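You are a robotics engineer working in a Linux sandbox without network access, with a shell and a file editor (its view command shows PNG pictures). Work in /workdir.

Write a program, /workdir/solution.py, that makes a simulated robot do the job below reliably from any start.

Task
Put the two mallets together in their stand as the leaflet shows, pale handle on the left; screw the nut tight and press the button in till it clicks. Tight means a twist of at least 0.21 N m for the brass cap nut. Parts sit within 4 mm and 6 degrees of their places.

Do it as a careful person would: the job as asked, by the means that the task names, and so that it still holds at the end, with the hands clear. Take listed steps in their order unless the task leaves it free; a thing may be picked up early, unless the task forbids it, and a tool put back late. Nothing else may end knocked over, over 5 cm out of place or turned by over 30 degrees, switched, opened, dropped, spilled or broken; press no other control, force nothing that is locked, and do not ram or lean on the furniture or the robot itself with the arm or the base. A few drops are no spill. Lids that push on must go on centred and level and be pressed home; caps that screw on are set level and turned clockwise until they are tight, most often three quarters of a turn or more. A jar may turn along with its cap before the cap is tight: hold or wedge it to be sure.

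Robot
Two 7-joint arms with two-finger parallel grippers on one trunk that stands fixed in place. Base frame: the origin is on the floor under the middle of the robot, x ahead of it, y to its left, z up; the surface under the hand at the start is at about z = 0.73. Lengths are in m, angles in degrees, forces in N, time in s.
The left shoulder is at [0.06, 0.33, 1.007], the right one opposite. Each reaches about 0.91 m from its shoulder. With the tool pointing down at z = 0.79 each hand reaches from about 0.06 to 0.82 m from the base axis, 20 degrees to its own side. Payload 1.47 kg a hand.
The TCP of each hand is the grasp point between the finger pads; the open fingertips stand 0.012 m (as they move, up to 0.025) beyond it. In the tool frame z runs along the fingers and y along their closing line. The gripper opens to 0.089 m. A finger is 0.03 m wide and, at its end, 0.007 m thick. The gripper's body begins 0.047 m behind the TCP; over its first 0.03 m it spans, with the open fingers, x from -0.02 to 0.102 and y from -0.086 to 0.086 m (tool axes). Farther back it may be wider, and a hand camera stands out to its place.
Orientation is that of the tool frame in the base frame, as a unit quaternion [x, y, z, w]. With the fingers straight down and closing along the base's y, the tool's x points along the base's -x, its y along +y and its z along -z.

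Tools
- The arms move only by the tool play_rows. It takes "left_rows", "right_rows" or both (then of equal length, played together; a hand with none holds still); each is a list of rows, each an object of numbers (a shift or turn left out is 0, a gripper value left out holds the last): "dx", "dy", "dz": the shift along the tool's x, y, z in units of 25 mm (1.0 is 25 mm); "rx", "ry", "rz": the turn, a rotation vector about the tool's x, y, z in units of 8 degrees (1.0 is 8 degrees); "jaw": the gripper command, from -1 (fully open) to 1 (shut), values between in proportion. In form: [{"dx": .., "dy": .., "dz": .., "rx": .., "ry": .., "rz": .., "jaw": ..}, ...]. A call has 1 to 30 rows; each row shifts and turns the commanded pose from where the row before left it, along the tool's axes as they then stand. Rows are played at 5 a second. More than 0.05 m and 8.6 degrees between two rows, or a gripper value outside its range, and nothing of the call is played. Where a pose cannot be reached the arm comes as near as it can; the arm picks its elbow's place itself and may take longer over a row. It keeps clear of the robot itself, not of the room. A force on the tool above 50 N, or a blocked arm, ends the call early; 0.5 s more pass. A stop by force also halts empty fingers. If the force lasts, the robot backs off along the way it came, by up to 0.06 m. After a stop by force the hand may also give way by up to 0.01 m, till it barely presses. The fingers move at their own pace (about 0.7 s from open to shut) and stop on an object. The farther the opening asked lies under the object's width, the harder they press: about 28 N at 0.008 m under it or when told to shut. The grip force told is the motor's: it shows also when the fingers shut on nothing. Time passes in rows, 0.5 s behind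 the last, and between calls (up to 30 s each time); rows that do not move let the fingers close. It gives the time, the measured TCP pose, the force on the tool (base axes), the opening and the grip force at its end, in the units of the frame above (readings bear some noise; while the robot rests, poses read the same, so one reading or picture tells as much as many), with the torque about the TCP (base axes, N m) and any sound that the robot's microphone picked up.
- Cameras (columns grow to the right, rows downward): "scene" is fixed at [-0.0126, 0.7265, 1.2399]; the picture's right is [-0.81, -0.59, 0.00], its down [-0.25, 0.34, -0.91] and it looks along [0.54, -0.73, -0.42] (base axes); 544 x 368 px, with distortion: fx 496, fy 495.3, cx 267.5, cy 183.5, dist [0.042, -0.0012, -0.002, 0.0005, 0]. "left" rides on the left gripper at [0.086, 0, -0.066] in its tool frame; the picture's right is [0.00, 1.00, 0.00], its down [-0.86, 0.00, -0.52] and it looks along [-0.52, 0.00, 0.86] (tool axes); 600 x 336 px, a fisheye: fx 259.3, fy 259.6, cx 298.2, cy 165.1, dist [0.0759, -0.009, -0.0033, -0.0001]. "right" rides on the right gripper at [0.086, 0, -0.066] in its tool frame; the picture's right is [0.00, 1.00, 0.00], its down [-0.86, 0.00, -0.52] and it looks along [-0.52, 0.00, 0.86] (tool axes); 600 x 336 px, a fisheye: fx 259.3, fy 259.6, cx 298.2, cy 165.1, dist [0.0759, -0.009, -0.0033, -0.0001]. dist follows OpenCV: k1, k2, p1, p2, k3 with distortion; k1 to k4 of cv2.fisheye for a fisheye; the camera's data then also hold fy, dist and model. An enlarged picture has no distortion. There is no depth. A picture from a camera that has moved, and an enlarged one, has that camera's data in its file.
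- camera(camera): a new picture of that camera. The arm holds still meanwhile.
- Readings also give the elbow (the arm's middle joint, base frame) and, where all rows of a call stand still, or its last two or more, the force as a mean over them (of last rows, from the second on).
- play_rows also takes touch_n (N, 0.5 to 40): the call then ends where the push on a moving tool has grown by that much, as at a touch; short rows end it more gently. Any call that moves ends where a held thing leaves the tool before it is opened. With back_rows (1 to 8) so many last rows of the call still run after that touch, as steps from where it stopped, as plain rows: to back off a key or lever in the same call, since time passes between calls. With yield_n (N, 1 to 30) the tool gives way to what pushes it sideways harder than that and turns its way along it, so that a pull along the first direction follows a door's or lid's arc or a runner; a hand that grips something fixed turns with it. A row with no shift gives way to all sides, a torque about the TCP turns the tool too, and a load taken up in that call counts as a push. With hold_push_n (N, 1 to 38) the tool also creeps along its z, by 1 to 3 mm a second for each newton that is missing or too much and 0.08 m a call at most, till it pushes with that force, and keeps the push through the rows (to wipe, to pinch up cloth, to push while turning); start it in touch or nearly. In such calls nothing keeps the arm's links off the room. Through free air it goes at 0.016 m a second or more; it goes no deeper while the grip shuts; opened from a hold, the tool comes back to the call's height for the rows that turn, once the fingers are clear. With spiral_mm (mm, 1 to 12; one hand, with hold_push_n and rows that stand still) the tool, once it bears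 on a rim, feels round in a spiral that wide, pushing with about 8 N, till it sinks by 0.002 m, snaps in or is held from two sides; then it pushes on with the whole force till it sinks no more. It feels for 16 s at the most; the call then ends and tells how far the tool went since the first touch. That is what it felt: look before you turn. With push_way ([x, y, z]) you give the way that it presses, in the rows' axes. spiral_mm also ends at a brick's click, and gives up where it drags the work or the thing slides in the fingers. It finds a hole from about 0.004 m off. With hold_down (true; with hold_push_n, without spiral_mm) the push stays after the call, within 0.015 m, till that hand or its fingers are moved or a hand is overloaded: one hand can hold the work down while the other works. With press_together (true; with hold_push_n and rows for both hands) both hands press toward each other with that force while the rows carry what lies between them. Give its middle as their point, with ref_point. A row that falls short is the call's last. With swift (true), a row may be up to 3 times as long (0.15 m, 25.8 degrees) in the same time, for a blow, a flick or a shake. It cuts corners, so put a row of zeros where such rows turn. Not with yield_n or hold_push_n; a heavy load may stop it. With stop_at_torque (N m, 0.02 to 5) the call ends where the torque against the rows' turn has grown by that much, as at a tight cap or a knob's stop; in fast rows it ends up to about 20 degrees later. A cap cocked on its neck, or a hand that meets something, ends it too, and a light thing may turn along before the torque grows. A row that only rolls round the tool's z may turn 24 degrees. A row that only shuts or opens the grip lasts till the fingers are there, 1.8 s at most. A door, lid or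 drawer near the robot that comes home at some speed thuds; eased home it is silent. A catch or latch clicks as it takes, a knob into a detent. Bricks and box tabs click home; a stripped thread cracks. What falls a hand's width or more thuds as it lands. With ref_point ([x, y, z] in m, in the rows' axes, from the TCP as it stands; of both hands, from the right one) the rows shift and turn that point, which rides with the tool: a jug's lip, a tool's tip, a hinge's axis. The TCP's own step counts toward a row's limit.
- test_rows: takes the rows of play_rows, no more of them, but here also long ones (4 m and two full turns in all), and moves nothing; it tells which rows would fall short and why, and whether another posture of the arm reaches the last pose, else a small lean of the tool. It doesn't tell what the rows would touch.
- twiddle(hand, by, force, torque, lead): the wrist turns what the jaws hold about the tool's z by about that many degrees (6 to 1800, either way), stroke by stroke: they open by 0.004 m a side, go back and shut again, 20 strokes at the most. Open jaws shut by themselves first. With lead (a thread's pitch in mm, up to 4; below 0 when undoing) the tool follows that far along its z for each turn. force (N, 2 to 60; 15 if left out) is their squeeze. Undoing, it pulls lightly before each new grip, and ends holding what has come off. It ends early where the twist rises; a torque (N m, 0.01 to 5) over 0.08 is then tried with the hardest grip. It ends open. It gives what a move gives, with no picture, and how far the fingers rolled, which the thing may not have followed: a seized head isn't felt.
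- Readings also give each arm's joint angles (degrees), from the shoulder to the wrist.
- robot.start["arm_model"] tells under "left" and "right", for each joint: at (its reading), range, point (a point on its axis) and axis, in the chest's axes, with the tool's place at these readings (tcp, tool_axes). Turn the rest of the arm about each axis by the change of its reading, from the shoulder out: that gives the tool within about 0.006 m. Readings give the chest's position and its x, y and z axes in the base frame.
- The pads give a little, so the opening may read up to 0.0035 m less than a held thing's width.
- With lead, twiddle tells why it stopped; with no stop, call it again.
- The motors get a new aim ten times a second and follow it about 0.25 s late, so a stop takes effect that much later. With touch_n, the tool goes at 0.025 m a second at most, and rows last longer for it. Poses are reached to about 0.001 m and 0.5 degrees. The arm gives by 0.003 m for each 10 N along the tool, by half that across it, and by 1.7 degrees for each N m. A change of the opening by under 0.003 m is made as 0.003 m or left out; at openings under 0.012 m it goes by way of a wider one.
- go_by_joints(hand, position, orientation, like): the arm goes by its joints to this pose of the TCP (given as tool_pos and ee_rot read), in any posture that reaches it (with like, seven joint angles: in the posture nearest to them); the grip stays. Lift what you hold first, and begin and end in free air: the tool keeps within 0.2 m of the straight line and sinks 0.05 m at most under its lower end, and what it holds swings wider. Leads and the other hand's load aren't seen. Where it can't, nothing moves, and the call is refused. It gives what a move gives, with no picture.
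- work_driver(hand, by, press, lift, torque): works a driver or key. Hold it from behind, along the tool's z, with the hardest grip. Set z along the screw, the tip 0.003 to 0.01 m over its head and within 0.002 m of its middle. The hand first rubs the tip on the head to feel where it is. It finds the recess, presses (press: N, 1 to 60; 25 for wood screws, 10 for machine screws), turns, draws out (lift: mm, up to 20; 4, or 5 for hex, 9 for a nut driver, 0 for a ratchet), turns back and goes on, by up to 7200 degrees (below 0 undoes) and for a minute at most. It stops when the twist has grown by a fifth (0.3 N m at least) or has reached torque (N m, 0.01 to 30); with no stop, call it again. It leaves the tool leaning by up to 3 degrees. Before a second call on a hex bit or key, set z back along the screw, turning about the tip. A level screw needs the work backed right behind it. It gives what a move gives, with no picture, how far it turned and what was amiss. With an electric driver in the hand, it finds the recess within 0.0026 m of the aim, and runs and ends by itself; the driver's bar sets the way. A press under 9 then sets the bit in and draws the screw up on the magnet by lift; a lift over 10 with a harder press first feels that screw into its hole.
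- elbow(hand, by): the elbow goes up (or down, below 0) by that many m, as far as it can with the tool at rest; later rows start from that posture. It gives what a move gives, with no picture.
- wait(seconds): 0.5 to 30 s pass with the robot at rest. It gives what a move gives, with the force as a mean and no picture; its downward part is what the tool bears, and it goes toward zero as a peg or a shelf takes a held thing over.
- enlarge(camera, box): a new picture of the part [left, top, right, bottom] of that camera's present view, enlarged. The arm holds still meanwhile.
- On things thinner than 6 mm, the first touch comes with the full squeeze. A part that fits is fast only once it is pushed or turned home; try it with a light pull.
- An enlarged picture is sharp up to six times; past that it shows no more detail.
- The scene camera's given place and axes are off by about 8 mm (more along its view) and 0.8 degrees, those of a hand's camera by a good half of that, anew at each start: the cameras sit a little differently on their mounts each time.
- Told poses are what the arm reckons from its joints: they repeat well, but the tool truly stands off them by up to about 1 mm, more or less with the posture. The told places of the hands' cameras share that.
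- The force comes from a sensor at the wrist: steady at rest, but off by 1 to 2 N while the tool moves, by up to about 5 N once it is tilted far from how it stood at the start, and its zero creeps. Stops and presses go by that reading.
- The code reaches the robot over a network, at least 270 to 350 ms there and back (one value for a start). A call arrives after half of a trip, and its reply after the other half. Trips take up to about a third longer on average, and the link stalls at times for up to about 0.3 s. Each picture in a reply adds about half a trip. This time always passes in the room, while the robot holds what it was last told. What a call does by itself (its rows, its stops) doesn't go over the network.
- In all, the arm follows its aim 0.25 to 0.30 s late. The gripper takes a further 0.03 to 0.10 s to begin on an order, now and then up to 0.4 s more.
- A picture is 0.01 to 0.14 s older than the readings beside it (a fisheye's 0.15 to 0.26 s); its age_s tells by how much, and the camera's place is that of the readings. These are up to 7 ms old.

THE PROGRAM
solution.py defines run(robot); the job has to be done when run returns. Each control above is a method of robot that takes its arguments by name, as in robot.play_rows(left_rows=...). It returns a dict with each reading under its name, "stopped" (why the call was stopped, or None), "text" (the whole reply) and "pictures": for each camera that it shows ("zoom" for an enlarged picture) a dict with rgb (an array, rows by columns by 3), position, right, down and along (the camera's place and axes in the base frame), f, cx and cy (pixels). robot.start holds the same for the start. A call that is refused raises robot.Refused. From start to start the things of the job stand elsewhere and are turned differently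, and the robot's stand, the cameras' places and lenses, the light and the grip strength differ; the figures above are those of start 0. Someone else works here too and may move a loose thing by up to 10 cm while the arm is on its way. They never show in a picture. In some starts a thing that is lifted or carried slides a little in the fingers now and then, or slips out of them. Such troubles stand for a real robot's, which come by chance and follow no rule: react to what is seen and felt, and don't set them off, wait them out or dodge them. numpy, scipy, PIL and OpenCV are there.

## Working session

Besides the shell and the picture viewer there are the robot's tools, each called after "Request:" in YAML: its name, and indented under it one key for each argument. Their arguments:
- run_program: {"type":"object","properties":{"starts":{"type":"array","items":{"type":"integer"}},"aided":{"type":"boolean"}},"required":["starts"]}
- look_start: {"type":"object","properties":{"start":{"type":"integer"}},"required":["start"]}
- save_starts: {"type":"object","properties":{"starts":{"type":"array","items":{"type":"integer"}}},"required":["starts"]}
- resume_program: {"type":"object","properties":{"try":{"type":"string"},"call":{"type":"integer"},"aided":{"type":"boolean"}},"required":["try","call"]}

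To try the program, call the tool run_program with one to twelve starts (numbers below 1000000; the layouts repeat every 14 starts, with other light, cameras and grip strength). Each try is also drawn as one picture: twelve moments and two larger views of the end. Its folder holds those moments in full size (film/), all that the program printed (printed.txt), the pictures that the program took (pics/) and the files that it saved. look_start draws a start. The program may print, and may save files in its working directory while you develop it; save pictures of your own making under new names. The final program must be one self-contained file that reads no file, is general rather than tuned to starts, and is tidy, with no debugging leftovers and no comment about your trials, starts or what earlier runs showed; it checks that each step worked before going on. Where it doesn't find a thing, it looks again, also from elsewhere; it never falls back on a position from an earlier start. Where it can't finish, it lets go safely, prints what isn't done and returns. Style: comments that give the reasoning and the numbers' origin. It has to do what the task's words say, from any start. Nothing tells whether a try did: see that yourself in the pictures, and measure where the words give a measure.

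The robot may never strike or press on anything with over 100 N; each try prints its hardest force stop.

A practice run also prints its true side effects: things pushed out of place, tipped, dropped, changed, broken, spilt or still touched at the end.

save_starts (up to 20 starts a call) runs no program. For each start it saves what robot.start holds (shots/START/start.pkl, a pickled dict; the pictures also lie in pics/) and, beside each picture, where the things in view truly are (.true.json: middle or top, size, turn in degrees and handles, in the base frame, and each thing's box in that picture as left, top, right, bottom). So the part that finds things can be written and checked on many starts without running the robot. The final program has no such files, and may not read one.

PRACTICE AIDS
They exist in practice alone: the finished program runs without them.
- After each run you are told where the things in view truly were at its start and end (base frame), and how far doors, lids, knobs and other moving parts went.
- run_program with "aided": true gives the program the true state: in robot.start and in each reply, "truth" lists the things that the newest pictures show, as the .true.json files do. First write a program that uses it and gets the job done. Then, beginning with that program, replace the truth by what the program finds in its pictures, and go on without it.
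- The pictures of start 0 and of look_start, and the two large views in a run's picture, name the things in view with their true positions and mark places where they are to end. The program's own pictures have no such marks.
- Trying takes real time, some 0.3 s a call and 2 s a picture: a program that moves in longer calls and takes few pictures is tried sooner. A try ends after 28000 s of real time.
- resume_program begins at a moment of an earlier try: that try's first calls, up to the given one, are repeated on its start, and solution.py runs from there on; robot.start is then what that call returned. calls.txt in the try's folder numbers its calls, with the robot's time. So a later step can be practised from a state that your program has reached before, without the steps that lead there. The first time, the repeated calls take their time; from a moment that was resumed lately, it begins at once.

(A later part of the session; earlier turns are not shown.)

```bash
cd /workdir/dev; cat p30_view.py
```

```text
# ---------------------------------------------------------------------------
# Pictures
# ---------------------------------------------------------------------------
# Colours as (log red/green, log blue/green), less the table's, which cancels a camera's cast. Light and
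# shade spread each material along a line; given are its ends, its width, and the range of the
# brightness (log, against the picture's mean). All are read off pictures of the kit.
COLOURS = {
    "table": ((0.00, 0.00), (0.02, -0.02), 0.04, (-9, 9)),
    "card": ((0.20, 0.06), (0.24, 0.02), 0.035, (-0.3, 9)),
    "black": ((0.20, 0.07), (0.26, 0.02), 0.045, (-9, -0.5)),
    "dark": ((0.34, 0.03), (0.51, -0.20), 0.04, (-9, 0.4)),
    "brown": ((0.61, -0.24), (0.70, -0.48), 0.045, (-9, 9)),
    "pale": ((0.26, -0.13), (0.37, -0.28), 0.045, (-1.0, 9)),
    "brass": ((0.27, -0.42), (0.57, -1.15), 0.08, (-9, 9)),
}


def blocked(points, eye, shape, pose, margin):
    """Which lines of sight from the points to the eye pass closer to the shape than `margin`."""
    points, eye = apply(inv(pose), points), apply(inv(pose), eye)
    way, length = unit(eye - points), np.linalg.norm(eye - points, axis=1)
    nearest = np.clip(((shape.middle - points) * way).sum(1), 0, length)
    run, end = np.maximum(nearest - shape.radius, 0), np.minimum(nearest + shape.radius, length)
    going = np.linalg.norm(points + nearest[:, None] * way - shape.middle, axis=1) < shape.radius + margin
    hit = np.zeros(len(points), bool)
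    while going.any():
        # Each step is as long as the free room around the last point, so nothing is jumped over.
        room = shape.distance(points[going] + run[going, None] * way[going], holes=True) - margin
        hit[going] = room < 0
        run[going] += np.maximum(room, 2 * MM)
        going &= ~hit & (run < end)
    return hit


class Lens:
    def __init__(self, picture):
        self.f = np.array([picture["f"], picture.get("fy", picture["f"])])
        self.centre, self.size = np.array([picture["cx"], picture["cy"]]), np.array(picture["rgb"].shape[1::-1])
        self.dist = picture["dist"] if picture.get("model") == "fisheye" else None

    def project(self, q):
        """Pixels of points given in the camera's axes."""
        if self.dist is None:
            return q[..., :2] / np.maximum(q[..., 2:], 1e-3) * self.f + self.centre
        r = np.hypot(q[..., 0], q[..., 1]) + 1e-12
        t = np.minimum(np.arctan2(r, q[..., 2]), 1.5)
        return q[..., :2] * (t * np.polyval([*self.dist[::-1], 1], t * t) / r)[..., None] * self.f + self.centre


class Camera:
    """A hand's camera. `seat` is its told pose on the tool; `mount` and `table_hue` are learnt."""

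    def __init__(self, picture, tool):
        self.lens, self.seat = Lens(picture), inv(tool) @ told_pose(picture)
        self.mount, self.table_hue = np.eye(4), None


class View:
    """A picture, its camera, and the hand that was in front of that camera."""

    def __init__(self, picture, camera, tool, gap):
        self.camera, self.tool, self.hand = camera, tool, Shape(*finger_bodies(gap), palm_bodies()[0])
        self.lens, self.told = Lens(picture), told_pose(picture)
        self.smooth = cv2.GaussianBlur(np.asarray(picture["rgb"], np.float32), (0, 0), 0.8)
        # A fisheye leaves the corners black.
        self.lit = cv2.erode((self.smooth.max(2) > (-1 if self.lens.dist is None else 9)).astype(np.float32), np.ones((3, 3)))
        self.likeness = {}
        self.take_mount()

    def take_mount(self):
        """Place the camera by its mount as known now, and mark the pixels that the hand leaves free."""
        self.pose = self.told @ self.camera.mount
        self.back, self.eye = inv(self.pose), self.pose[:3, 3]
        self.free = self.lit.copy()
        for body in self.hand.bodies:
            self.paint_out(self.free, apply(self.tool @ body.frame, body.skin(15 * MM)))

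    def paint_out(self, mask, points):
        """Clear the part of `mask` that the points span."""
        points = points[apply(self.back, points)[:, 2] > 0.02]
        if len(points) > 3:
            outline = cv2.convexHull(np.clip(self.project(points), -5000, 5000).astype(np.int32))
            cv2.fillConvexPoly(mask, outline, 0)
            cv2.polylines(mask, [outline], True, 0, 7)

    def scale(self, point):
        """Pixels per metre at that point."""
        return self.lens.f[0] / norm(point - self.eye)

    def project(self, points):
        return self.lens.project(apply(self.back, points))

    def sample(self, image, pixels):
        """Values of `image` at any array of pixels; zero outside the picture."""
        flat = pixels.reshape(-1, 2).astype(np.float32)
        padded = np.vstack([flat, np.zeros((512 - len(flat) % 512, 2), np.float32)]).reshape(-1, 512, 2)
        values = cv2.remap(image, padded, None, cv2.INTER_LINEAR)
        return values.reshape((-1,) + image.shape[2:])[:len(flat)].reshape(pixels.shape[:-1] + image.shape[2:])

    def sees(self, points, others):
        """Which points lie in the picture, hidden neither by the hand nor by the other things."""
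        seen = self.sample(self.lit, self.project(points)) > 0.99
        for shape, pose, margin in [(self.hand, self.tool, 0.8 * MM)] + [(t.shape, t.pose, -0.3 * MM) for t in others]:
            seen[seen] = ~blocked(points[seen], self.eye, shape, pose, margin)
        return seen

    def hue(self):
        """Log red/green and log blue/green of each pixel; the added 4 calms the grain of dark pixels."""
        log = np.log(self.smooth + 4)
        return log[..., [0, 2]] - log[..., [1]]

    def made_of(self, stuff):
        """For each pixel, how likely it shows that material."""
        if not self.likeness:
            hue, level = self.hue() - self.camera.table_hue, self.smooth.mean(2) + 4
            bright = np.log(level / level[self.free > 0].mean())
            for name, (a, b, width, (darkest, brightest)) in COLOURS.items():
                line = np.subtract(b, a)
                along = np.clip((hue - a) @ line / (line @ line), 0, 1)
                off = (((hue - a - along[..., None] * line) / width) ** 2).sum(2)
                off += ((bright - np.clip(bright, darkest, brightest)) / 0.2) ** 2
                self.likeness[name] = np.exp(-0.5 * off).astype(np.float32)
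            # A pixel 2.5 widths off every line is likelier something else.
            total = sum(self.likeness.values()) + np.exp(-0.5 * 2.5 ** 2).astype(np.float32)
            self.likeness = {name: p / total for name, p in self.likeness.items()}
        return self.likeness[stuff]


def told_pose(picture):
    T = shift(picture["position"])
    T[:3, :3] = Rotation.from_matrix(np.array([picture["right"], picture["down"], picture["along"]], float).T).as_matrix()
    return T


def grid(middle, half, step):
    """A level grid of points about `middle`, x along the first axis."""
    xs, ys = (np.arange(-int(h / step), int(h / step) + 1) * step for h in np.broadcast_to(half, 2))
    return middle + xs[:, None, None] * X + ys[None, :, None] * Y


def search(views, shape, pose, half, turns, count=1):
    """Slide the shape's silhouette over the views, up to `half` from `pose` and turned by each of `turns`.

    A place scores by how much more of the shape's colour lies inside the silhouette than in a band around
    it. Returns the `count` best places as (score, pose)."""
    stuff, middle = shape.bodies[0].stuff, apply(pose, shape.middle)
    step = float(np.clip(shape.radius / 16, 1.2 * MM, 3 * MM))
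    if np.max(half) > 0.1:
        step *= 1.6
    skin, band = shape.skin(step, stuff), int(round((4 * MM + shape.radius / 30) / step))
    pad = int(1.4 * shape.radius / step) + band
    cells = grid(middle, np.add(half, pad * step), step)
    layers = []
    for view in views:
        pixels = view.project(cells)
        free = view.sample(view.free, pixels)
        if free.any():
            # The silhouette is drawn for the spot of the searched area that lies nearest under the camera.
            spot = middle + np.r_[np.clip((view.eye - middle)[:2], np.negative(half), half), 0]
            layers.append((np.dstack([free * view.sample(view.made_of(stuff), pixels), free]), view.eye - spot))
    best, best_turn = np.zeros(cells.shape[:2]), np.zeros(cells.shape[:2])
    for degrees in turns if layers else ():
        points = apply(turn(Z, degrees), apply(pose, skin) - middle)
        inside = around = 0
        for layer, eye in layers:
            flat = eye[:2] + (points[:, :2] - eye[:2]) * (eye[2] / np.maximum(eye[2] - points[:, 2:], 0.02))
            body = np.zeros((2 * pad + 1, 2 * pad + 1), np.float32)
            body[tuple(np.clip(np.round(flat / step).astype(int) + pad, 0, 2 * pad).T)] = 1
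            body = cv2.morphologyEx(body, cv2.MORPH_CLOSE, np.ones((2, 2)))
            rim = cv2.dilate(body, cv2.getStructuringElement(cv2.MORPH_ELLIPSE, (2 * band + 1,) * 2)) - body
            inside = inside + cv2.filter2D(layer, -1, body / body.sum(), borderType=cv2.BORDER_CONSTANT)
            around = around + cv2.filter2D(layer, -1, rim / rim.sum(), borderType=cv2.BORDER_CONSTANT)
        # A silhouette that is mostly out of sight cannot score fully.
        score = inside[..., 0] / np.maximum(inside[..., 1], 0.7) - around[..., 0] / np.maximum(around[..., 1], 0.3)
        best_turn[score > best] = degrees
        best = np.maximum(best, score)
    best, best_turn, cells = (a[pad:-pad, pad:-pad] for a in (best, best_turn, cells))
    found = []
    for _ in range(count):
        i = np.unravel_index(best.argmax(), best.shape)
        found.append((best[i], shift(cells[i]) @ turn(Z, best_turn[i]) @ shift(-middle) @ pose))
        best[np.linalg.norm(cells - cells[i], axis=2) < 25 * MM] = 0
    return found


class Outline:
    """The edges that a shape should show in one view, and the picture's edges across them."""

    def __init__(self, view, shape, pose, reach, others):
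        self.view = view
        scale = view.scale(apply(pose, shape.middle))
        points, tangents = shape.edges(apply(inv(pose), view.eye), max(3 / scale, shape.radius / 45))
        pixels = view.project(apply(pose, points))
        along = unit(view.project(apply(pose, points + 1e-4 * tangents)) - pixels)
        seen = view.sees(apply(pose, points), others)
        self.points, self.pixels, along = points[seen], pixels[seen], along[seen]
        self.across = along[:, ::-1] * [1, -1]
        self.scale, half = scale, int(reach * scale) + 4
        self.steps = np.arange(-half + 1, half)
        if not len(self.points):
            self.strength = self.found = np.zeros((0, len(self.steps)))
            return
        line = self.pixels[:, None] + np.arange(-half, half + 1)[:, None] * self.across[:, None]
        colour = np.mean([view.sample(view.smooth, line + k * along[:, None]) for k in (-1.5, 0, 1.5)], axis=0)
        change = colour[:, 2:] - colour[:, :-2]
        # A change of hue counts double: grain and shade change only the brightness.
        level = cv2.blur(colour, (7, 1))[:, 1:-1] + 12
        shade = (change * level).sum(2, keepdims=True) / (level * level).sum(2, keepdims=True)
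        hue = np.linalg.norm(change - shade * level, axis=2) / np.linalg.norm(level, axis=2)
        slope = np.hypot(shade[..., 0], 2.5 * hue)
        free = view.sample(view.lit, line) > 0.99
        raw = np.linalg.norm(change, axis=2)
        left, right = np.roll(raw, 1, 1), np.roll(raw, -1, 1)
        peak = (raw > left) & (raw >= right) & free[:, 2:] & free[:, :-2]
        peak[:, [0, -1]] = False
        self.found = self.steps + 0.5 * (left - right) / np.minimum(left + right - 2 * raw, -1e-6) * peak
        # Saturating, so that one glaring edge does not outvote the many ordinary ones.
        self.strength = peak * slope ** 2 / (slope ** 2 + 0.12 ** 2)

    def offsets(self, pose):
        """How far (pixels) each model edge lies across from where it was sampled."""
        return ((self.view.project(apply(pose, self.points)) - self.pixels) * self.across).sum(1)

    def match(self, offsets, width):
        """The likeliest picture edge for each model edge, and its weight."""
        weight = self.strength * np.exp(-0.5 * ((self.found - offsets[:, None]) / width) ** 2)
        best = weight.argmax(1)
        rows = np.arange(len(best))
        return self.found[rows, best], weight[rows, best]


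def fit(views, things, move, spread, reach, others=(), start=None):
    """Fit move(v), by which the things have moved together (or one move for each view), to edges up to `reach`
    off; v has the prior deviations `spread`. Returns v, and for each thing the share of its visible edges that
    the pictures confirm."""
    def poses(v):
        return np.broadcast_to(move(v), (len(views), 4, 4))[:, None] @ np.array([t.pose for t in things])

    spread = np.array(spread, float)
    v = np.zeros(len(spread)) if start is None else np.array(start, float)
    for width in (reach, reach / 2.5, 0):
        outlines = {}
        for i, row in enumerate(poses(v)):
            placed = [Placed(t.shape, T) for t, T in zip(things, row)]
            for k, t in enumerate(placed):
                outline = Outline(views[i], t.shape, t.pose, 2 * width, [*others, *placed[:k], *placed[k + 1:]])
                if len(outline.points) > 12:
                    outlines[i, k] = outline
        for narrow in (1, 0.8, 0.6, 0.5, 0.4):
            pose, nudged = poses(v), [poses(v + d) for d in np.diag(spread * 1e-3)]
            A, b = np.eye(len(v)), -v / spread
            for key, o in outlines.items():
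                now = o.offsets(pose[key])
                J = np.array([o.offsets(T[key]) - now for T in nudged]).T * 1e3
                found, weight = o.match(now, max(1.2, width * narrow * o.scale))
                A, b = A + J.T @ (weight[:, None] * J), b + J.T @ (weight * (found - now))
            v = v + np.linalg.solve(A, b) * spread
    pose, support = poses(v), [[] for _ in things]
    for (i, k), o in outlines.items():
        support[k] += list(o.match(o.offsets(pose[i, k]), max(1.2, 0.35 * MM * o.scale))[1])
    return v, np.array([np.mean(weights or 0) for weights in support])
```

```bash
cd /workdir/dev; cat p40_arm.py
```

```text
# ---------------------------------------------------------------------------
# The arms
# ---------------------------------------------------------------------------
class Setback(Exception):
    """A step did not go as planned; the message tells what was seen or felt."""


class Chain:
    """An arm's kinematics, from the model that the robot gives. Joint angles are in radians."""

    def __init__(self, start, side):
        model, chest = start["arm_model"][side], shift(start["chest position"])
        chest[:3, :3] = Rotation.from_matrix(np.transpose(start["chest axes"])).as_matrix()
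        self.at, (self.low, self.high) = np.radians(model["at"]), np.radians(model["range"]).T
        self.points, self.axes = apply(chest, model["point"]), unit(model["axis"]) @ chest[:3, :3].T
        self.tool = chest @ shift(model["tcp"])
        self.tool[:3, :3] = chest[:3, :3] @ Rotation.from_matrix(np.transpose(model["tool_axes"])).as_matrix()
        # The elbow is straight at 23 degrees; the arm itself stops short of that, so stay 15 degrees off.
        self.low[3] = np.radians(38)
        self.low[[4, 5, 6]] += np.radians(8)
        self.high[[3, 4, 5, 6]] -= np.radians(8)
        # First guesses for the inverse: postures with the elbow up and the hand over the table.
        guesses = np.radians(np.random.default_rng(0).uniform(
            (-80, -60, 0, 40, -165, -85, -165), (80, 80, 0, 170, 165, 165, 165), (150000, 7)))
        poses = self.forward(guesses)[0]
        useful = (poses[:, 0, 3] > 0.3) & (np.abs(poses[:, 2, 3] - TABLE - 0.2) < 0.25) & (poses[:, 2, 2] < 0.2)
        self.guesses, self.tree = guesses[useful], cKDTree(self.key(poses[useful]))

    @staticmethod
    def key(poses):
        return np.c_[poses[:, :3, 3], 0.15 * poses[:, :3, 0], 0.25 * poses[:, :3, 2]]

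    def forward(self, q):
        """For a stack of postures: the tool poses, and a point on each joint's axis with that axis."""
        R, t, points, axes = np.eye(3), np.zeros(3), [], []
        for j in range(7):
            points.append(np.broadcast_to(R @ self.points[j] + t, (len(q), 3)))
            axes.append(np.broadcast_to(R @ self.axes[j], (len(q), 3)))
            K, a = np.cross(np.eye(3), self.axes[j]), (q[:, j] - self.at[j])[:, None, None]
            R = R @ (np.eye(3) + np.sin(a) * K + (1 - np.cos(a)) * (K @ K))
            t = points[-1] - R @ self.points[j]
        T = np.tile(np.eye(4), (len(q), 1, 1))
        T[:, :3, :3], T[:, :3, 3] = R, t
        return T @ self.tool, np.stack(points, 1), np.stack(axes, 1)

    def solve(self, poses, q, rounds=24):
        """Postures near q for a stack of poses (damped least squares), and which of them get there."""
        for i in range(rounds):
            T, points, axes = self.forward(q)
            twist = Rotation.from_matrix(poses[:, :3, :3] @ T[:, :3, :3].transpose(0, 2, 1)).as_rotvec()
            error = np.c_[poses[:, :3, 3] - T[:, :3, 3], 0.3 * twist]
            J = np.concatenate([np.cross(axes, T[:, None, :3, 3] - points), 0.3 * axes], 2)
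            # The spare freedom is spent on keeping the elbow up.
            drift = -0.4 * q * np.eye(7)[2] * (i < rounds - 6)
            wanted = error - (drift[:, None] @ J)[:, 0]
            move = drift + (J @ np.linalg.solve(J.transpose(0, 2, 1) @ J + 2e-4 * np.eye(6), wanted[..., None]))[..., 0]
            q = np.clip(q + move / np.maximum(1, np.abs(move).max(1, keepdims=True) / 0.35), self.low, self.high)
        return q, np.linalg.norm(error, axis=1) < 0.7 * MM

    def strain(self, q):
        """How ill a posture lends itself to straight moves: near a stop, stretched, or with the wrist in line."""
        stop = np.degrees(np.minimum(q - self.low, self.high - q))
        return np.exp(-stop / 10).sum(1) + 0.7 * np.exp(-(np.degrees(q[:, 5]) / 14) ** 2) + 0.3 * np.abs(q[:, 2])

    def links(self, q):
        """Balls (centres and radii) that cover the arm from the shoulder to the flange."""
        T, points, _ = self.forward(q)
        line = np.stack([points[:, 1], points[:, 3], points[:, 5], apply(T, [-0.247 * Z])[:, 0], apply(T, [-0.19 * Z])[:, 0]], 1)
        balls = [(line[:, i] + s * (line[:, i + 1] - line[:, i]), radius)
                 for i, (count, radius) in enumerate(((4, 0.08), (8, 0.07), (3, 0.058), (3, 0.048)))
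                 for s in np.linspace(0, 1, count)]
        return np.stack([b[0] for b in balls], 1), np.array([b[1] for b in balls])


class Arm:
    def __init__(self, robot, side, readings, bench):
        self.robot, self.side, self.readings, self.bench = robot, side, readings, bench
        self.chain = Chain(robot.start, side)
        self.camera = Camera(robot.start["pictures"][side], self.pose)
        self.outward = 1 if side == "left" else -1
        self.load = self.load_pose = None       # the part in the fingers, and its pose in the tool frame
        self.other = self.way_back = None       # the other arm; the pose to which a steadying hand withdraws

    # --- readings
    def call(self, control, **arguments):
        reply = getattr(self.robot, control)(**arguments)
        self.readings.update({k: v for k, v in reply.items() if k.startswith(("left_", "right_"))})
        return reply

    def reading(self, name):
        return self.readings[f"{self.side}_{name}"]

    @property
    def pose(self):
        T = shift(self.reading("tool_pos"))
        T[:3, :3] = Rotation.from_quat(self.reading("ee_rot")).as_matrix()
        return T

    @property
    def q(self):
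        return np.radians(self.reading("joint angles"))

    @property
    def gap(self):
        return self.reading("finger_gap")

    def photo(self, points=None):
        """An enlarged picture of these points; without points, of the widest square."""
        size = self.camera.lens.size
        low, high = (size - size[1]) / 2, (size + size[1]) / 2
        if points is not None:
            pixels = self.camera.lens.project(apply(inv(self.pose @ self.camera.seat @ self.camera.mount), points))
            middle = np.clip((pixels.min(0) + pixels.max(0)) / 2, 50, size - 50)
            half = np.clip(np.ptp(pixels, axis=0).max() / 2 + 8, 50, size[1] / 2)
            low, high = np.maximum(middle - half, 0), np.minimum(middle + half, size)
        reply = self.robot.enlarge(camera=self.side, box=[int(v) for v in (*low, *high)])
        return View(reply["pictures"]["zoom"], self.camera, self.pose, self.gap)

    # --- plain moves
    def play(self, rows, **options):
        return self.call("play_rows", **{f"{self.side}_rows": rows}, **options)

    def slide(self, target, step=20 * MM, **options):
        """A straight move from the pose that is read now."""
        start = self.pose
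        far, degrees = norm(target[:3, 3] - start[:3, 3]), norm(rotvec(inv(start) @ target))
        count = max(1, int(np.ceil(max(far / step, degrees / 6))))
        way = [blend(start, target, i / count) for i in range(count + 1)]
        # Rows count in 25 mm and 8 degrees.
        rows = [dict(zip(("dx", "dy", "dz", "rx", "ry", "rz"), map(float, np.r_[T[:3, 3] / 0.025, rotvec(T) / 8])))
                for T in (inv(a) @ b for a, b in zip(way, way[1:]))]
        for i in range(0, count, 30):
            reply = self.play(rows[i:i + 30], **options)
            if reply["stopped"]:
                break
        return reply

    def settle(self, target, point):
        """Correct until `point` (tool frame) is within 0.5 mm of its aim; a move alone scatters by 1 mm."""
        for _ in range(4):
            if norm(apply(self.pose, point) - apply(target, point)) < 0.5 * MM:
                break
            self.slide(target)

    def grip(self, gap):
        if abs(gap - self.gap) > 2 * MM:
            self.play([{"jaw": float(np.clip(1 - 2 * gap / FULL_GAP, -1, 1))}])

    def press(self, newtons, rows, **options):
        """Push straight down with that force for so many rows."""
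        down = self.pose[:3, :3].T @ -Z
        return self.play([{}] * rows, hold_push_n=newtons, push_way=[float(v) for v in down], **options)

    # --- room
    def hand_room(self, poses, gap, load=None, spare=0.0, ignore=()):
        """Room (see Bench.room) around the hand at each pose; `load` is points that ride with it."""
        points, radii = hand_skin(round(gap / MM))
        if load is not None:
            points, radii = np.vstack([points, load]), np.r_[radii, np.zeros(len(load))]
        spare = np.broadcast_to(spare, len(poses))[:, None]
        return np.concatenate([self.bench.room(apply(poses[i:i + 100], points), radii + spare[i:i + 100], ignore)
                               for i in range(0, len(poses), 100)])

    def balls(self, q):
        """Balls that cover the arm, the gripper and the camera."""
        centres, radii = self.chain.links(q)
        hand = np.array([(0, 0, 5), (0, 35, -45), (0, -35, -45), (0, 0, -100), (0, 0, -150), (92, 0, -84)]) * MM
        return (np.concatenate([centres, apply(self.chain.forward(q)[0], hand)], 1),
                np.r_[radii, np.array([32, 42, 42, 62, 55, 30]) * MM])

    def arm_room(self, q, beside=None):
        """Room around the arm's links in each posture, with the other arm in the posture `beside`."""
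        room = self.bench.room(*self.chain.links(q))
        if beside is not None:
            (mine, radii), (theirs, their_radii) = self.balls(q), self.other.balls(beside[None])
            apart = np.linalg.norm(mine[:, :, None] - theirs[0], axis=3) - radii[:, None] - their_radii
            room = np.minimum(room, apart.min((1, 2)) / (30 * MM))
        return room

    def postures(self, ways, beside=None):
        """For each way (tool poses passed in straight moves): the best posture at its first pose, and a cost."""
        ways, tries = np.array(ways), 4
        q = self.chain.guesses[self.chain.tree.query(self.chain.key(ways[:, 0]), tries)[1].ravel()]
        ways, cost = np.repeat(ways, tries, 0), np.zeros(len(q))
        for k in range(ways.shape[1]):
            alive = np.flatnonzero(np.isfinite(cost))
            if not len(alive):
                break
            solved, reached = self.chain.solve(ways[alive, k], q[alive], 12 if k else 24)
            room = self.arm_room(solved, beside)
            # A joint that has to swing far on so short a way would make the arm flip over.
            reached &= (room >= 0) & ((k == 0) | (np.abs(solved - q[alive]).max(1) < np.radians(45)))
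            cost[alive] = np.where(reached, np.maximum(cost[alive], self.chain.strain(solved) + 1 - room), np.inf)
            q[alive] = solved
            if k == 0:
                first = q.copy()
        # A wrist that stays near the middle of its ranges needs no wide swings from one job to the next.
        cost = (cost + 0.12 * np.abs(first[:, [4, 6]]).sum(1)).reshape(-1, tries)
        pick = cost.argmin(1)
        return first.reshape(-1, tries, 7)[np.arange(len(pick)), pick], cost.min(1)

    # --- long moves
    def load_points(self):
        return None if self.load is None else apply(self.load_pose, self.load.shape.hull)

    def route(self, goal):
        """Postures that lead to `goal` in straight joint moves, by way of raised ones where need be."""
        start = self.q
        lifts = np.radians([(0, -up, 0, bend, 0, 0, 0) for up in (0, 8, 18, 32) for bend in (0, 15)])
        nodes = np.vstack([start, goal, start + lifts[1:], goal + lifts[1:], (start + goal) / 2 + lifts[1:],
                           self.postures([[self.rest_pose()]])[0]])
        nodes[2:] = np.clip(nodes[2:], self.chain.low, self.chain.high)
        length = np.linalg.norm((nodes[:, None] - nodes) * (2, 2, 1, 2, 1, 1, 0.5), axis=2) + 0.4
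        checked = set()

        def passable(a, b):
            q = np.linspace(a, b, int(np.abs(b - a).max() / np.radians(2)) + 2)
            poses = self.chain.forward(q)[0]
            # The hand may leave and arrive close to things, but 12 degrees on it keeps 25 mm more room.
            on = np.minimum(np.abs(q - start).max(1), np.abs(q - goal).max(1))
            free = np.minimum(self.arm_room(q, self.other.q), self.hand_room(
                poses, self.gap, self.load_points(), np.minimum(on * 0.12, 25 * MM))) >= 0
            # What is carried stays over the table, should it slip.
            over_table = poses[:, 0, 3] > min(0.42, *self.chain.forward(nodes[:2])[0][:, 0, 3] - 0.01)
            return (free | (on < np.radians(1.5))).all() and over_table.all()

        while True:
            total, before = shortest_path(length, indices=0, return_predecessors=True)
            if not np.isfinite(total[1]):
                return None
            path = [1]
            while path[0] != 0:
                path.insert(0, before[path[0]])
            for a, b in zip(path, path[1:]):
                if (a, b) not in checked and not passable(nodes[a], nodes[b]):
                    length[a, b] = length[b, a] = np.inf
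                    break
                checked.add((a, b))
            else:
                return nodes[path]

    def travel(self, pose, posture):
        """Go to the pose by the joints, in legs so short that the robot takes each of them straight."""
        path = self.route(posture)
        if path is None:
            raise Setback(f"the {self.side} arm finds no free way")
        legs = np.vstack([np.linspace(a, b, int(np.abs((b - a)[:6]).max() / np.radians(70)) + 2)[1:]
                          for a, b in zip(path, path[1:])])
        for q, T in zip(legs, [*self.chain.forward(legs)[0][:-1], pose]):
            try:
                reply = self.call("go_by_joints", hand=self.side, position=T[:3, 3].tolist(), like=np.degrees(q).tolist(),
                                  orientation=Rotation.from_matrix(T[:3, :3]).as_quat().tolist())
            except self.robot.Refused as refusal:
                raise Setback(f"the {self.side} arm refused a move: {refusal}")
            if reply["stopped"]:
                raise Setback(f"the {self.side} arm was stopped: {reply['stopped']}")

    def go_to_one_of(self, poses, costs):
        """Travel to the cheapest of the poses that is within reach and has room."""
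        poses = np.array(poses)
        q, strain = self.postures(poses[:, None], self.other.q)
        costs = costs + strain + 0.1 * np.abs(q - self.q).sum(1)
        for i in np.argsort(costs)[:np.isfinite(costs).sum()]:
            if self.hand_room(poses[i:i + 1], self.gap, self.load_points(), 15 * MM)[0] >= 0:
                return self.travel(poses[i], q[i])
        raise Setback(f"the {self.side} arm cannot get to where it has to look from")

    def rest_pose(self):
        """Drawn back to its own side, high, and out of the other arm's way."""
        return shift([0.36, 0.36 * self.outward, TABLE + 0.33]) @ leaning(0, 20)

    def at_rest(self):
        return norm(self.pose[:3, 3] - self.rest_pose()[:3, 3]) < 0.01

    def rest(self):
        if not self.at_rest():
            self.go_to_one_of([self.rest_pose()], 0)

    def viewpoint(self, point, distance, bearing, tilt, roll):
        """The tool pose from which the camera faces `point`, `tilt` off the vertical toward `bearing`.

        With no roll the fingers show on the robot's side of the picture."""
        camera = turn(Z, bearing) @ turn(Y, -tilt) @ turn(X, 180) @ turn(Z, 90 + roll) @ shift(-distance * Z)
        return shift(point) @ camera @ inv(self.camera.seat)

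    def bearing(self, point):
        return heading(point - self.chain.points[0])


def leaning(bearing, tilt):
    """The tool pointing `tilt` off straight down toward `bearing`, with its camera on the upper side."""
    return turn(Z, bearing) @ turn(Y, -tilt) @ turn(X, 180)
```

```bash
cd /workdir/dev; cat p50_bench.py p60_plan.py
```

```text
# ---------------------------------------------------------------------------
# The things on the bench: finding them, and keeping clear of them
# ---------------------------------------------------------------------------
SURE = 0.9              # the least mark (see Bench.examine) that is taken for the thing itself


def resting(shape, lie, floor=0.0):
    """The pose of a shape turned by `lie`, with its middle over the origin, on a floor that high over the table."""
    T = lie @ shift(-shape.middle)
    return shift((TABLE + floor - apply(T, shape.hull)[:, 2].min()) * Z) @ T


class Thing:
    """It looks the same after a turn by `period` about its z (0: after any), and is searched for by the shape
    `mark`. The hand keeps `berth` off it, and likes to keep more. `pose` is None while its place is not known."""

    def __init__(self, name, shape, period=0, berth=1.5 * MM, mark=None):
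        self.name, self.shape, self.period, self.berth = name, shape, period, berth
        self.mark, self.pose = mark or shape, None

    @property
    def middle(self):
        return apply(self.pose, self.shape.middle)

    def points(self):
        return apply(self.pose, self.shape.hull)

    def distance(self, points):
        return self.shape.distance(apply(inv(self.pose), points))

    def turns_matter(self, pose):
        return bool(self.period) or abs(pose[2, 2]) < 0.95


class Part(Thing):
    """A part of a mallet. It is gripped between the two heights `zone`, where it is `width` wide (mm).
    `tilts` are the tilts of its axis at which it can lie at rest, the usual one first."""

    def __init__(self, name, shape, zone, width, tilts, period=0):
        super().__init__(name, shape, period)
        self.width, self.lies = width * MM, [turn(Y, tilt) for tilt in tilts]
        # A hold is a frame with y along the closing line, the half sizes (x, z) of what the pads can bear on,
        # and whether it is a slanted one: round a lying cylinder, for places at the edge of the arms' reach.
        middle, half, slants = shift(np.mean(zone) * MM * Z), np.ptp(zone) / 2 * MM, (-30, -15, 15, 30)
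        if period:
            # The cross head can also lie with its bore level, and is then taken by its bored faces.
            self.lies.append(turn(X, 90))
            self.holds = [(middle @ turn(X, roll), (half, half), False) for roll in (0, -90)]
            self.holds += [(middle @ shift(41 * MM * X) @ turn(X, roll + slant), (8 * MM, 0), True)
                           for roll in (0, -90) for slant in slants]
        else:
            self.holds = [(middle @ turn(Z, slant), (0, half), bool(slant)) for slant in (0, *slants)]


class Bench:
    # What the cameras search: the part of the table that the arms can reach.
    MIDDLE, HALF = np.array([0.64, 0.0, TABLE]), np.array([0.27, 0.58])
    CELL = 8 * MM

    def __init__(self):
        self.stand, self.block = Thing("stand", STAND, 180), Thing("fittings block", BLOCK, 180)
        # The leaflet is found by its lowest 50 mm, which look alike from anywhere; it is light, so keep well off.
        self.leaflet = Thing("leaflet", LEAFLET, 360, 6 * MM, LEAFLET_FOOT)
        self.pale = Part("pale handle", PALE_HANDLE, (132, 164), 22, [90])
        self.brown = Part("brown handle", BROWN_HANDLE, (132, 164), 22, [90])
        self.cradles = {handle: Thing("cradle", CRADLE) for handle in (self.pale, self.brown)}
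        self.ferrules = [Part(f"{which} ferrule", FERRULE, (1, 13), 32, [0, 90]) for which in ("first", "second")]
        self.head = Part("dark head", DARK_HEAD, (38, 62), 55, [0, 86, 180])
        self.nut = Part("cap nut", NUT, (0.5, 10.5), 30, [0, 90, 180])
        self.cross = Part("cross head", CROSS_HEAD, (6, 40), 46, [0, 90], 180)
        self.button = Part("button", BUTTON, (13, 22), 27.8, [0, 55, 90, 180])
        self.parts = [self.pale, self.brown, *self.ferrules, self.head, self.nut, self.cross, self.button]
        self.things = [self.stand, self.leaflet, self.block, *self.cradles.values(), *self.parts]
        # Until the table has been seen, anything up to 0.12 m high may be on it, and the leaflet at its back.
        cells = grid(self.MIDDLE, self.HALF, self.CELL)
        self.set_clutter(np.where(cells[..., 0] > 0.7, 0.27, 0.12))
        self.bare = np.zeros(cells.shape[:2], bool)
        self.let_downs = []     # (part, place) wherever a closer look did not show the part

    def known(self, but=()):
        return [t for t in self.things if t.pose is not None and t not in but]

    def holder(self, points):
        """The stand or the block, if the body with these points rests on it."""
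        under = np.r_[points[:, :2].mean(0), points[:, 2].min() - 3 * MM]
        return next((t for t in (self.stand, self.block) if t.pose is not None and t.distance(under) < 0), None)

    # --- room
    def set_clutter(self, heights):
        """Keep the distance to the nearest unnamed thing for each cell of the space over the table."""
        taken = np.pad(heights[..., None] > np.arange(48) * self.CELL, ((10, 10), (10, 10), (0, 0)))
        self.clutter = (ndimage.distance_transform_edt(~taken) - 0.5) * self.CELL if taken.any() else np.ones(taken.shape)
        self.corner = self.MIDDLE - np.r_[(np.array(taken.shape[:2]) - 1) / 2 * self.CELL, 0]

    def to_clutter(self, points):
        cell = np.clip(np.round((points - self.corner) / self.CELL).astype(int), 0, np.array(self.clutter.shape) - 1)
        return self.clutter[tuple(np.moveaxis(cell, -1, 0))]

    def room(self, points, radii, ignore=()):
        """For each set of balls: below 0 if one comes too near to something, else up to 1 for ample room."""
        radii = np.broadcast_to(radii, points.shape[:2])
        # Fingertips are meant to come within 2 mm of the table; from all else 12 mm beyond its berth is ample.
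        shares = [(points[..., 2] - radii - TABLE).min(1) / (0.5 * MM) - 1, (self.to_clutter(points) - radii).min(1) / (12 * MM)]
        # Until the stand is found, take the wall and the shelf to be as near as they can be.
        at_stand = points - (self.MIDDLE - 0.07 * X + 0.17 * Y if self.stand.pose is None else self.stand.pose[:3, 3])
        shares += [(box.distance(apply(box.back, at_stand)) - radii).min(1) / (30 * MM) for box in WALL_AND_SHELF]
        for thing in self.known(ignore):
            gap = np.sqrt(((points - thing.middle) ** 2).sum(2)) - thing.shape.radius - radii
            near = gap < thing.berth + 12 * MM
            gap[near] = thing.distance(points[near]) - radii[near]
            shares.append((gap.min(1) - thing.berth) / (12 * MM))
        worst = np.min(shares, 0)
        return np.where(worst < 0, worst, np.sqrt(np.clip(shares, 0, 1).prod(0)))

    def map_clutter(self, views):
        """Space is empty where a camera sees the table through it. What is left over, named things apart,
        is clutter; that covers whatever else lies about."""
        cells = grid(self.MIDDLE, self.HALF, self.CELL)
        levels = cells[:, :, None] + np.arange(34)[:, None] * self.CELL * Z
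        empty, other = np.zeros(levels.shape[:3], bool), np.zeros(cells.shape[:2], bool)
        for view in views:
            unnamed = view.free.copy()
            for thing in self.known():
                view.paint_out(unnamed, thing.points())
            pixels = view.project(levels)
            empty |= view.sample(view.made_of("table") * view.free, pixels) > 0.5
            other |= view.sample(unnamed, pixels[:, :, 0]) > 0.99
        # Specks of the floor can have the table's hue; the table is the one large patch.
        patches = ndimage.label(ndimage.binary_opening(empty[..., 0], np.ones((3, 3))))[0]
        self.bare = empty[..., 0] & ndimage.binary_fill_holes(patches == 1 + np.bincount(patches.ravel(), minlength=2)[1:].argmax())
        top = cv2.fillConvexPoly(np.zeros(other.shape, np.uint8), cv2.convexHull(np.argwhere(self.bare)[:, ::-1]), 1)
        foot = ndimage.binary_opening(other & ~self.bare & ndimage.binary_erosion(top, iterations=2), np.ones((2, 2)))
        self.set_clutter(foot * np.cumprod(~empty, 2).sum(2) * self.CELL)

    # --- finding
    def can_be_at(self, thing, pose):
        """A thing is not inside another one, and a raised one has its holder under it."""
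        points = apply(pose, thing.shape.hull)
        if thing not in self.cradles and points[:, 2].min() > TABLE + 4 * MM and not self.holder(points):
            return False
        # The handles lie sunk into the cradle.
        return all(t.distance(points).min() > -4 * MM for t in self.known([thing, *self.cradles.values()]))

    def examine(self, thing, views, pose, half=15 * MM):
        """Match the thing near `pose`, by colour and then by edges. Returns a mark up to 2, and its pose."""
        turning = thing.turns_matter(pose)
        score, pose = search(views, thing.mark, pose, half, np.arange(-9, 10, 3) if turning else [0])[0]

        def move(v):
            return about(apply(pose, thing.mark.middle), nudge(v))

        reach = 10 if thing is self.leaflet else 2.5
        v, support = fit(views, [Placed(thing.shape, pose)], move, (reach, reach, 0.1, 0.05, 0.05, 2 if turning else 0.01),
                         reach * MM, self.known([thing, *self.cradles.values()]))
        return 2 * np.sqrt(max(score, 0) * support[0]), move(v) @ pose

    def candidates(self, thing, views, rest, turns=None, over=None):
        """Marked poses of the thing, lying as in `rest`, on the table or `over` a holder."""
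        middle, half = (self.MIDDLE, self.HALF) if over is None else (over.middle, np.ptp(over.points(), axis=0)[:2] / 2)
        if turns is None:
            turns = np.arange(0, max(thing.period or 360 * thing.turns_matter(rest), 1), 12)
        leads = [pose for score, pose in search(views, thing.mark, shift(middle * [1, 1, 0]) @ rest, half, turns, 8)
                 if score > 0.15 and all(t.distance(apply(pose, thing.mark.middle)) > 0 for t in self.known([thing]))][:3]
        if not thing.period and thing.turns_matter(rest):
            # Coarsely, a lying part looks much the same either way round.
            leads += [yawed(pose, thing.shape.middle, 180) for pose in leads]
        return [self.examine(thing, views, pose) for pose in leads]

    def adopt(self, found):
        """Give places to things from (mark, pose, thing), the best matches first, so look-alikes sort themselves out."""
        def rank(mark, pose, thing):
            return 0.3 * sum(t is thing and norm(apply(pose, t.shape.middle) - p) < 20 * MM for t, p in self.let_downs) - mark

        for mark, pose, thing in sorted(found, key=lambda f: rank(*f)):
            if mark > SURE and thing.pose is None and self.can_be_at(thing, pose):
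                thing.pose = pose
                if thing in self.cradles and thing.points()[:, 2].min() > TABLE + CRADLE_RISE / 2:
                    self.cradles[thing].pose = pose

    def find(self, thing, views, turns=None):
        """Look for a thing that stands on the table."""
        thing.pose = None
        self.adopt([(*f, thing) for f in self.candidates(thing, views, shift(TABLE * Z), turns)])

    def find_parts(self, parts, views, fallen):
        """Look for these parts on the table and on what stands there; if they may have `fallen`, in every lie."""
        found = []
        for part in parts:
            floors = [(0, None), (BLOCK_TOP, self.block), (HOLE_FLOOR, self.stand)] + [(STAND_TOP, self.stand)] * fallen
            if part in self.cradles:
                floors = [(0, None), (CRADLE_RISE, None)]
            for lie, (floor, over) in itertools.product(part.lies if fallen else part.lies[:1], floors):
                if over is None or over.pose is not None:
                    found += [(*f, part) for f in self.candidates(part, views, resting(part.shape, lie, floor), over=over)]
        self.adopt(found)

    def calibrate(self, camera, views):
        """Find the camera's true place on its mount from views of the stand. Returns the stand's pose."""
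        stand, marks = self.stand.pose, np.array([[0, -0.06, STAND_TOP], [0, 0.06, STAND_TOP]])
        # The mount is off by about 5 mm and 0.5 degrees, the stand stands level on the table,
        # and each told pose is off by some 0.4 mm.
        spread = np.r_[[5] * 3, [0.5] * 3, 10, 10, 0.7, 0.05, 0.05, 3, [0.4] * 3 * len(views)]

        def place(v):
            return np.array([view.pose @ inv(view.told @ nudge(v[:6]) @ shift(v[12 + 3 * i:15 + 3 * i] * MM))
                             for i, view in enumerate(views)]) @ stand @ nudge(v[6:12])

        seen = [view.project(apply(search([view], STAND, stand, 25 * MM, np.arange(-4, 4.1, 1))[0][1], marks)) for view in views]

        def misfit(v):
            pixels = [view.project(apply(T, marks)) - s for view, T, s in zip(views, place(v), seen)]
            return np.r_[np.ravel(pixels) / 4, v / spread]

        start = least_squares(misfit, np.zeros(len(spread)), loss="soft_l1").x
        v, support = fit(views, [Placed(STAND, np.eye(4))], place, spread, 3 * MM, start=start)
        if support[0] < 0.4:
            raise Setback("the stand's edges do not match the pictures")
        camera.mount = nudge(v[:6])
        return stand @ nudge(v[6:12])


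def learn_table_hue(view):
    """The commonest hue over the work area is the table's."""
    pixels = view.project(grid(Bench.MIDDLE, Bench.HALF, 4 * MM)).reshape(-1, 2)
    hues = view.sample(view.hue(), pixels)[view.sample(view.free, pixels) > 0.99]
    # It is also the least red thing there, so climb to the peak from that side.
    hue = np.median(hues[hues[:, 0] < np.percentile(hues[:, 0], 25)], 0)
    for _ in range(5):
        hue = hues[np.linalg.norm(hues - hue, axis=1) < 0.05].mean(0)
    view.camera.table_hue = hue


def overlook(arm, point, height=0.43):
    """A wide picture straight down on a point of the table, or as straight as the arm manages."""
    options = list(itertools.product((0, 10, 20, 30, 40), (height, height - 0.05), (-20, 0, 20)))
    arm.go_to_one_of([arm.viewpoint(point, distance, arm.bearing(point), tilt, roll) for tilt, distance, roll in options],
                     np.array([tilt / 10 + (height - distance) * 10 + abs(roll) / 50 for tilt, distance, roll in options]))
    view = arm.photo()
    if arm.camera.table_hue is None:
        learn_table_hue(view)
    return view


def circle_stand(arm, bench):
    """Pictures of the stand with the camera rolled and leaning various ways: only so do its errors show."""
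    point, views = bench.stand.middle, []
    options = list(itertools.product((0.27, 0.32, 0.37), range(-75, 76, 25), range(0, 51, 10), (-30, -15, 0, 15, 30)))
    # The wrist has room for a half turn toward the arm's own side only.
    for side, tilt, roll in ((-50, 30, 0), (0, 10, 90), (50, 35, 170)):
        side, roll = side * arm.outward, roll * arm.outward
        arm.go_to_one_of(
            [arm.viewpoint(point, d, arm.bearing(point) + s, t, roll + r + s) for d, s, t, r in options],
            np.array([(d - 0.27) * 15 + abs(s - side) / 30 + abs(t - tilt) / 15 + abs(r) / 25 for d, s, t, r in options]))
        views.append(arm.photo(bench.stand.points()))
    return views


# ---------------------------------------------------------------------------
# Choosing grasps. Costs are in one rough unit: 1 is a slight drawback, AWKWARD is worth a detour.
# ---------------------------------------------------------------------------
EVERY_YAW = np.arange(0, 360, 15)
CLEARANCE = 2 * MM      # of the fingertips over what a part stands on: twice the error of the told poses
OPENING = 14 * MM       # beyond a part's width, on the way to it and from it
HOVER = 12 * MM         # of a part's foot over what it is to go on
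AWKWARD = 5.5

Plan = namedtuple("Plan", "cost arm grasp way posture")


def tip_corners(gap):
    return np.array([(x, y, fingertip(gap)) for x in (-PAD, PAD) for y in (-gap / 2 - 7 * MM, gap / 2 + 7 * MM)])


def lift_over(tool, height):
    """How far the tool has to rise for its fingertips to be at that height."""
    return max(height - apply(tool, tip_corners(30 * MM))[:, 2].min(), 0)


def alike_yaws(part, pose):
    """The turns about the vertical after which the part looks the same."""
    return (0, 180) if part.period else (0,) if part.turns_matter(pose) else EVERY_YAW


class Seat:
    """A place for a part, with its `pose` there.

    The part meets its host `rise` above that, and is first held `aside` so that the host shows. The fingers
    stay above the part's height `floor`, and leave by way of the height `top`. Where it has to be `exact`,
    slanted holds are not good enough."""

    def __init__(self, part, pose, rise=0.0, aside=0.0, floor=None, top=0.0, exact=False, coaxial=False):
        heights = apply(pose, part.shape.hull)[:, 2]
        self.part, self.pose, self.rise, self.aside, self.exact, self.coaxial = part, pose, rise, aside, exact, coaxial
        self.floor, self.top = heights.min() if floor is None else pose[2, 3] + floor, max(heights.max(), top)
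        self.goals = np.array([yawed(pose, part.shape.middle, yaw) for yaw in alike_yaws(part, pose)])

    def ways(self, grasp):
        """For each yaw the tool's poses: looking, over the seat, half way down, at the seat, and clear again."""
        tools = self.goals @ grasp
        ways = np.repeat(tools[:, None], 5, 1)
        ways[..., 2, 3] += np.r_[np.array([1, 1, 0.5, 0]) * (self.rise + HOVER), lift_over(tools[0], self.top + 5 * MM)]
        # Whatever lies toward the camera's side of the load is not hidden by the fingers.
        ways[:, 0, :3, 3] -= self.aside * unit((tools[:, :3, 0] + tools[:, :3, 2] * np.sign(tools[:, 2:3, 0])) * [1, 1, 0])
        return ways


def grasps(part, start, floor, seat):
    """Grasps (cost, the tool in the part's frame) with which the part can be taken from `start`, where the
    fingers have to stay above the height `floor`, and be put at the seat."""
    ups = np.array([start[2, :3], seat.pose[2, :3]])
    floors = np.array([floor - start[2, 3], seat.floor - seat.pose[2, 3]]) + CLEARANCE
    tip, (skin, berths) = fingertip(part.width), hand_skin(round(part.width / MM) + 1)
    corners = np.vstack([tip_corners(part.width), tip_corners(part.width + OPENING)])
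    # Where the middle of the hold may lie between the pads.
    spots = np.array([(x, 0, z) for x in np.arange(-14, 15) * MM for z in tip - np.arange(-2, 32) * MM])
    found = []
    for (frame, half, slanted), pitch, roll in itertools.product(part.holds, range(-60, 181, 15), (0, 180)):
        R = (frame @ leaning(0, pitch) @ turn(Z, roll))[:3, :3]
        tilts, askew = np.array([angle(-R[:, 2], up) for up in ups]), np.abs(ups @ R[:, 1])
        if slanted:
            possible = not seat.exact and 0.1 < askew[0] and askew.max() < 0.55
        else:
            # Negative pitches would only repeat the others, turned by half a turn.
            possible = pitch >= 0 and askew.max() < 0.3
        if not possible or tilts[0] > 70 or tilts[1] > 92 or (seat.coaxial and pitch):
            continue
        # A grip is the better, the more of the hold lies well inside the pads, which are 36 mm long.
        bearing = grid(np.zeros(3), half, 2 * MM).reshape(-1, 3)[:, [0, 2, 1]] @ frame[:3, :3].T @ R
        x, _, z = np.moveaxis(spots[:, None] + bearing, -1, 0)
        hold = np.clip(np.min([PAD - np.abs(x), tip - z, z - tip + 36 * MM], 0) / (8 * MM), 0, 1).mean(1)
        origins = frame[:3, 3] - spots @ R.T
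        hold[(origins @ ups.T + (corners @ R.T @ ups.T).min(0) < floors).any(1)] = -1
        if seat.coaxial:
            hold[np.abs(spots[:, 0]) > 0.5 * MM] = -1
        # With the camera underneath, the pictures are taken at a grazing angle.
        cost = 2 * max(0, -(ups @ R[:, 0]).min()) + (tilts[0] / 50) ** 2 + 1.5 * slanted + 2 * askew[0]
        # Where room is short, a grip near one edge of the pads may still be possible.
        chosen = {}
        for side in (0, 1, -1):
            liking = hold - 2 * np.abs(spots[:, 0]) + 2 * spots[:, 2] + side * 30 * spots[:, 0]
            while hold[i := liking.argmax()] > 0.12 and liking[i] > -1 and i not in chosen:
                grasp = shift(origins[i])
                grasp[:3, :3] = R
                if (part.shape.distance(apply(grasp, skin)) > 1.5 * berths - 0.5 * MM).all():
                    chosen[i] = (cost + 3 * (1 - hold[i]) + 0.8 * abs(side), grasp)
                else:
                    # The part would touch the hand itself: try 4 mm nearer the tips.
                    liking[spots[:, 2] < spots[i, 2] + 4 * MM] = -2
        found += chosen.values()
    return sorted(found, key=lambda f: f[0])


def best_way(arm, ways, gap, extra=0.0, ignore=(), beside=None):
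    """The way that suits the arm best and leaves the hand room: (cost, index, posture at its start)."""
    q, costs = arm.postures(ways, beside)
    costs = costs + extra
    alive = np.flatnonzero(np.isfinite(costs))
    if len(alive):
        room = arm.hand_room(ways[alive].reshape(-1, 4, 4), gap, ignore=ignore).reshape(len(alive), -1).min(1)
        costs[alive] = np.where(room < 0, np.inf, costs[alive] + 2 * (1 - room))
    return costs.min(), costs.argmin(), q[costs.argmin()]


def best_placing(arm, seat, grasp, extra=0.0, beside=None):
    """As best_way, for a seat; the load needs room too where it is held aside."""
    part, ways = seat.part, seat.ways(grasp)
    free = arm.bench.room(apply(ways[:, 0] @ inv(grasp), part.shape.hull), 0, [part]) >= 0
    return best_way(arm, ways, part.width + OPENING, np.where(free, extra, np.inf), [part], beside)


def takings(arms, start, seat):
    """Plans to take the seat's part from the pose `start`, with grasps that suit the seat, the best grasps first."""
    bench, part = arms[0].bench, seat.part
    points = apply(start, part.shape.hull)
    holder = bench.holder(points)
    # The fingers' height over the block is seen to by grasps().
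    ignore = [part, holder] if holder is bench.block else [part]
    for (cost, grasp), arm in itertools.product(grasps(part, start, points[:, 2].min() if holder else TABLE, seat), arms):
        # The fingers come straight down, from so high that the camera has the whole part in view.
        tools = np.array([yawed(start, part.shape.middle, yaw) @ grasp for yaw in alike_yaws(part, start)])
        ways = np.repeat(tools[:, None], 4, 1)
        ways[..., 2, 3] += np.array([1, 0.6, 0.3, 0]) * max(60 * MM, lift_over(tools[0], points[:, 2].max() + 25 * MM))
        taking, i, posture = best_way(arm, ways, part.width + OPENING, ignore=ignore)
        if np.isfinite(taking):
            yield Plan(cost + taking, arm, grasp, ways[i], posture)


def best_plan(plans, seat, enough=6):
    """The best of the first few plans that also get the part to the seat; one of infinite cost if none does."""
    whole = (plan._replace(cost=plan.cost + best_placing(plan.arm, seat, plan.grasp)[0]) for plan in plans)
    return min(itertools.islice((plan for plan in whole if np.isfinite(plan.cost)), enough),
               key=lambda plan: plan.cost, default=Plan(np.inf, None, None, None, None))


def free_spots(bench, arms, part, count=4):
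    """Bare places on the table, the roomiest and the handiest for both arms first."""
    cells = grid(bench.MIDDLE, bench.HALF, bench.CELL)
    room = np.min([bench.to_clutter(cells + 10 * MM * Z)] + [t.distance(cells + 10 * MM * Z) for t in bench.known([part])], 0)
    bare = ndimage.distance_transform_edt(np.pad(bench.bare, 1))[1:-1, 1:-1] * bench.CELL
    # A tool that points straight down reaches 0.7 m from the shoulder; near the stand or behind it, it is hemmed in.
    reach = np.max([np.linalg.norm((cells - arm.chain.points[0])[..., :2], axis=2) for arm in arms], 0)
    cost = (2 * np.maximum(part.shape.radius + 0.05 - np.minimum(room, bare), 0) + np.maximum(reach - 0.62, 0)
            + np.maximum(0.1 - bench.stand.distance(cells), 0) + 0.3 * (cells[..., 0] > bench.stand.middle[0]))
    cost[np.minimum(room, bare) < part.shape.radius + 12 * MM] = np.inf
    spots = []
    while len(spots) < count and np.isfinite(cost.min()):
        spots.append(cells[np.unravel_index(cost.argmin(), cost.shape)] * [1, 1, 0])
        cost[np.linalg.norm((cells - spots[-1])[..., :2], axis=2) < 0.05] = np.inf
    return spots
```

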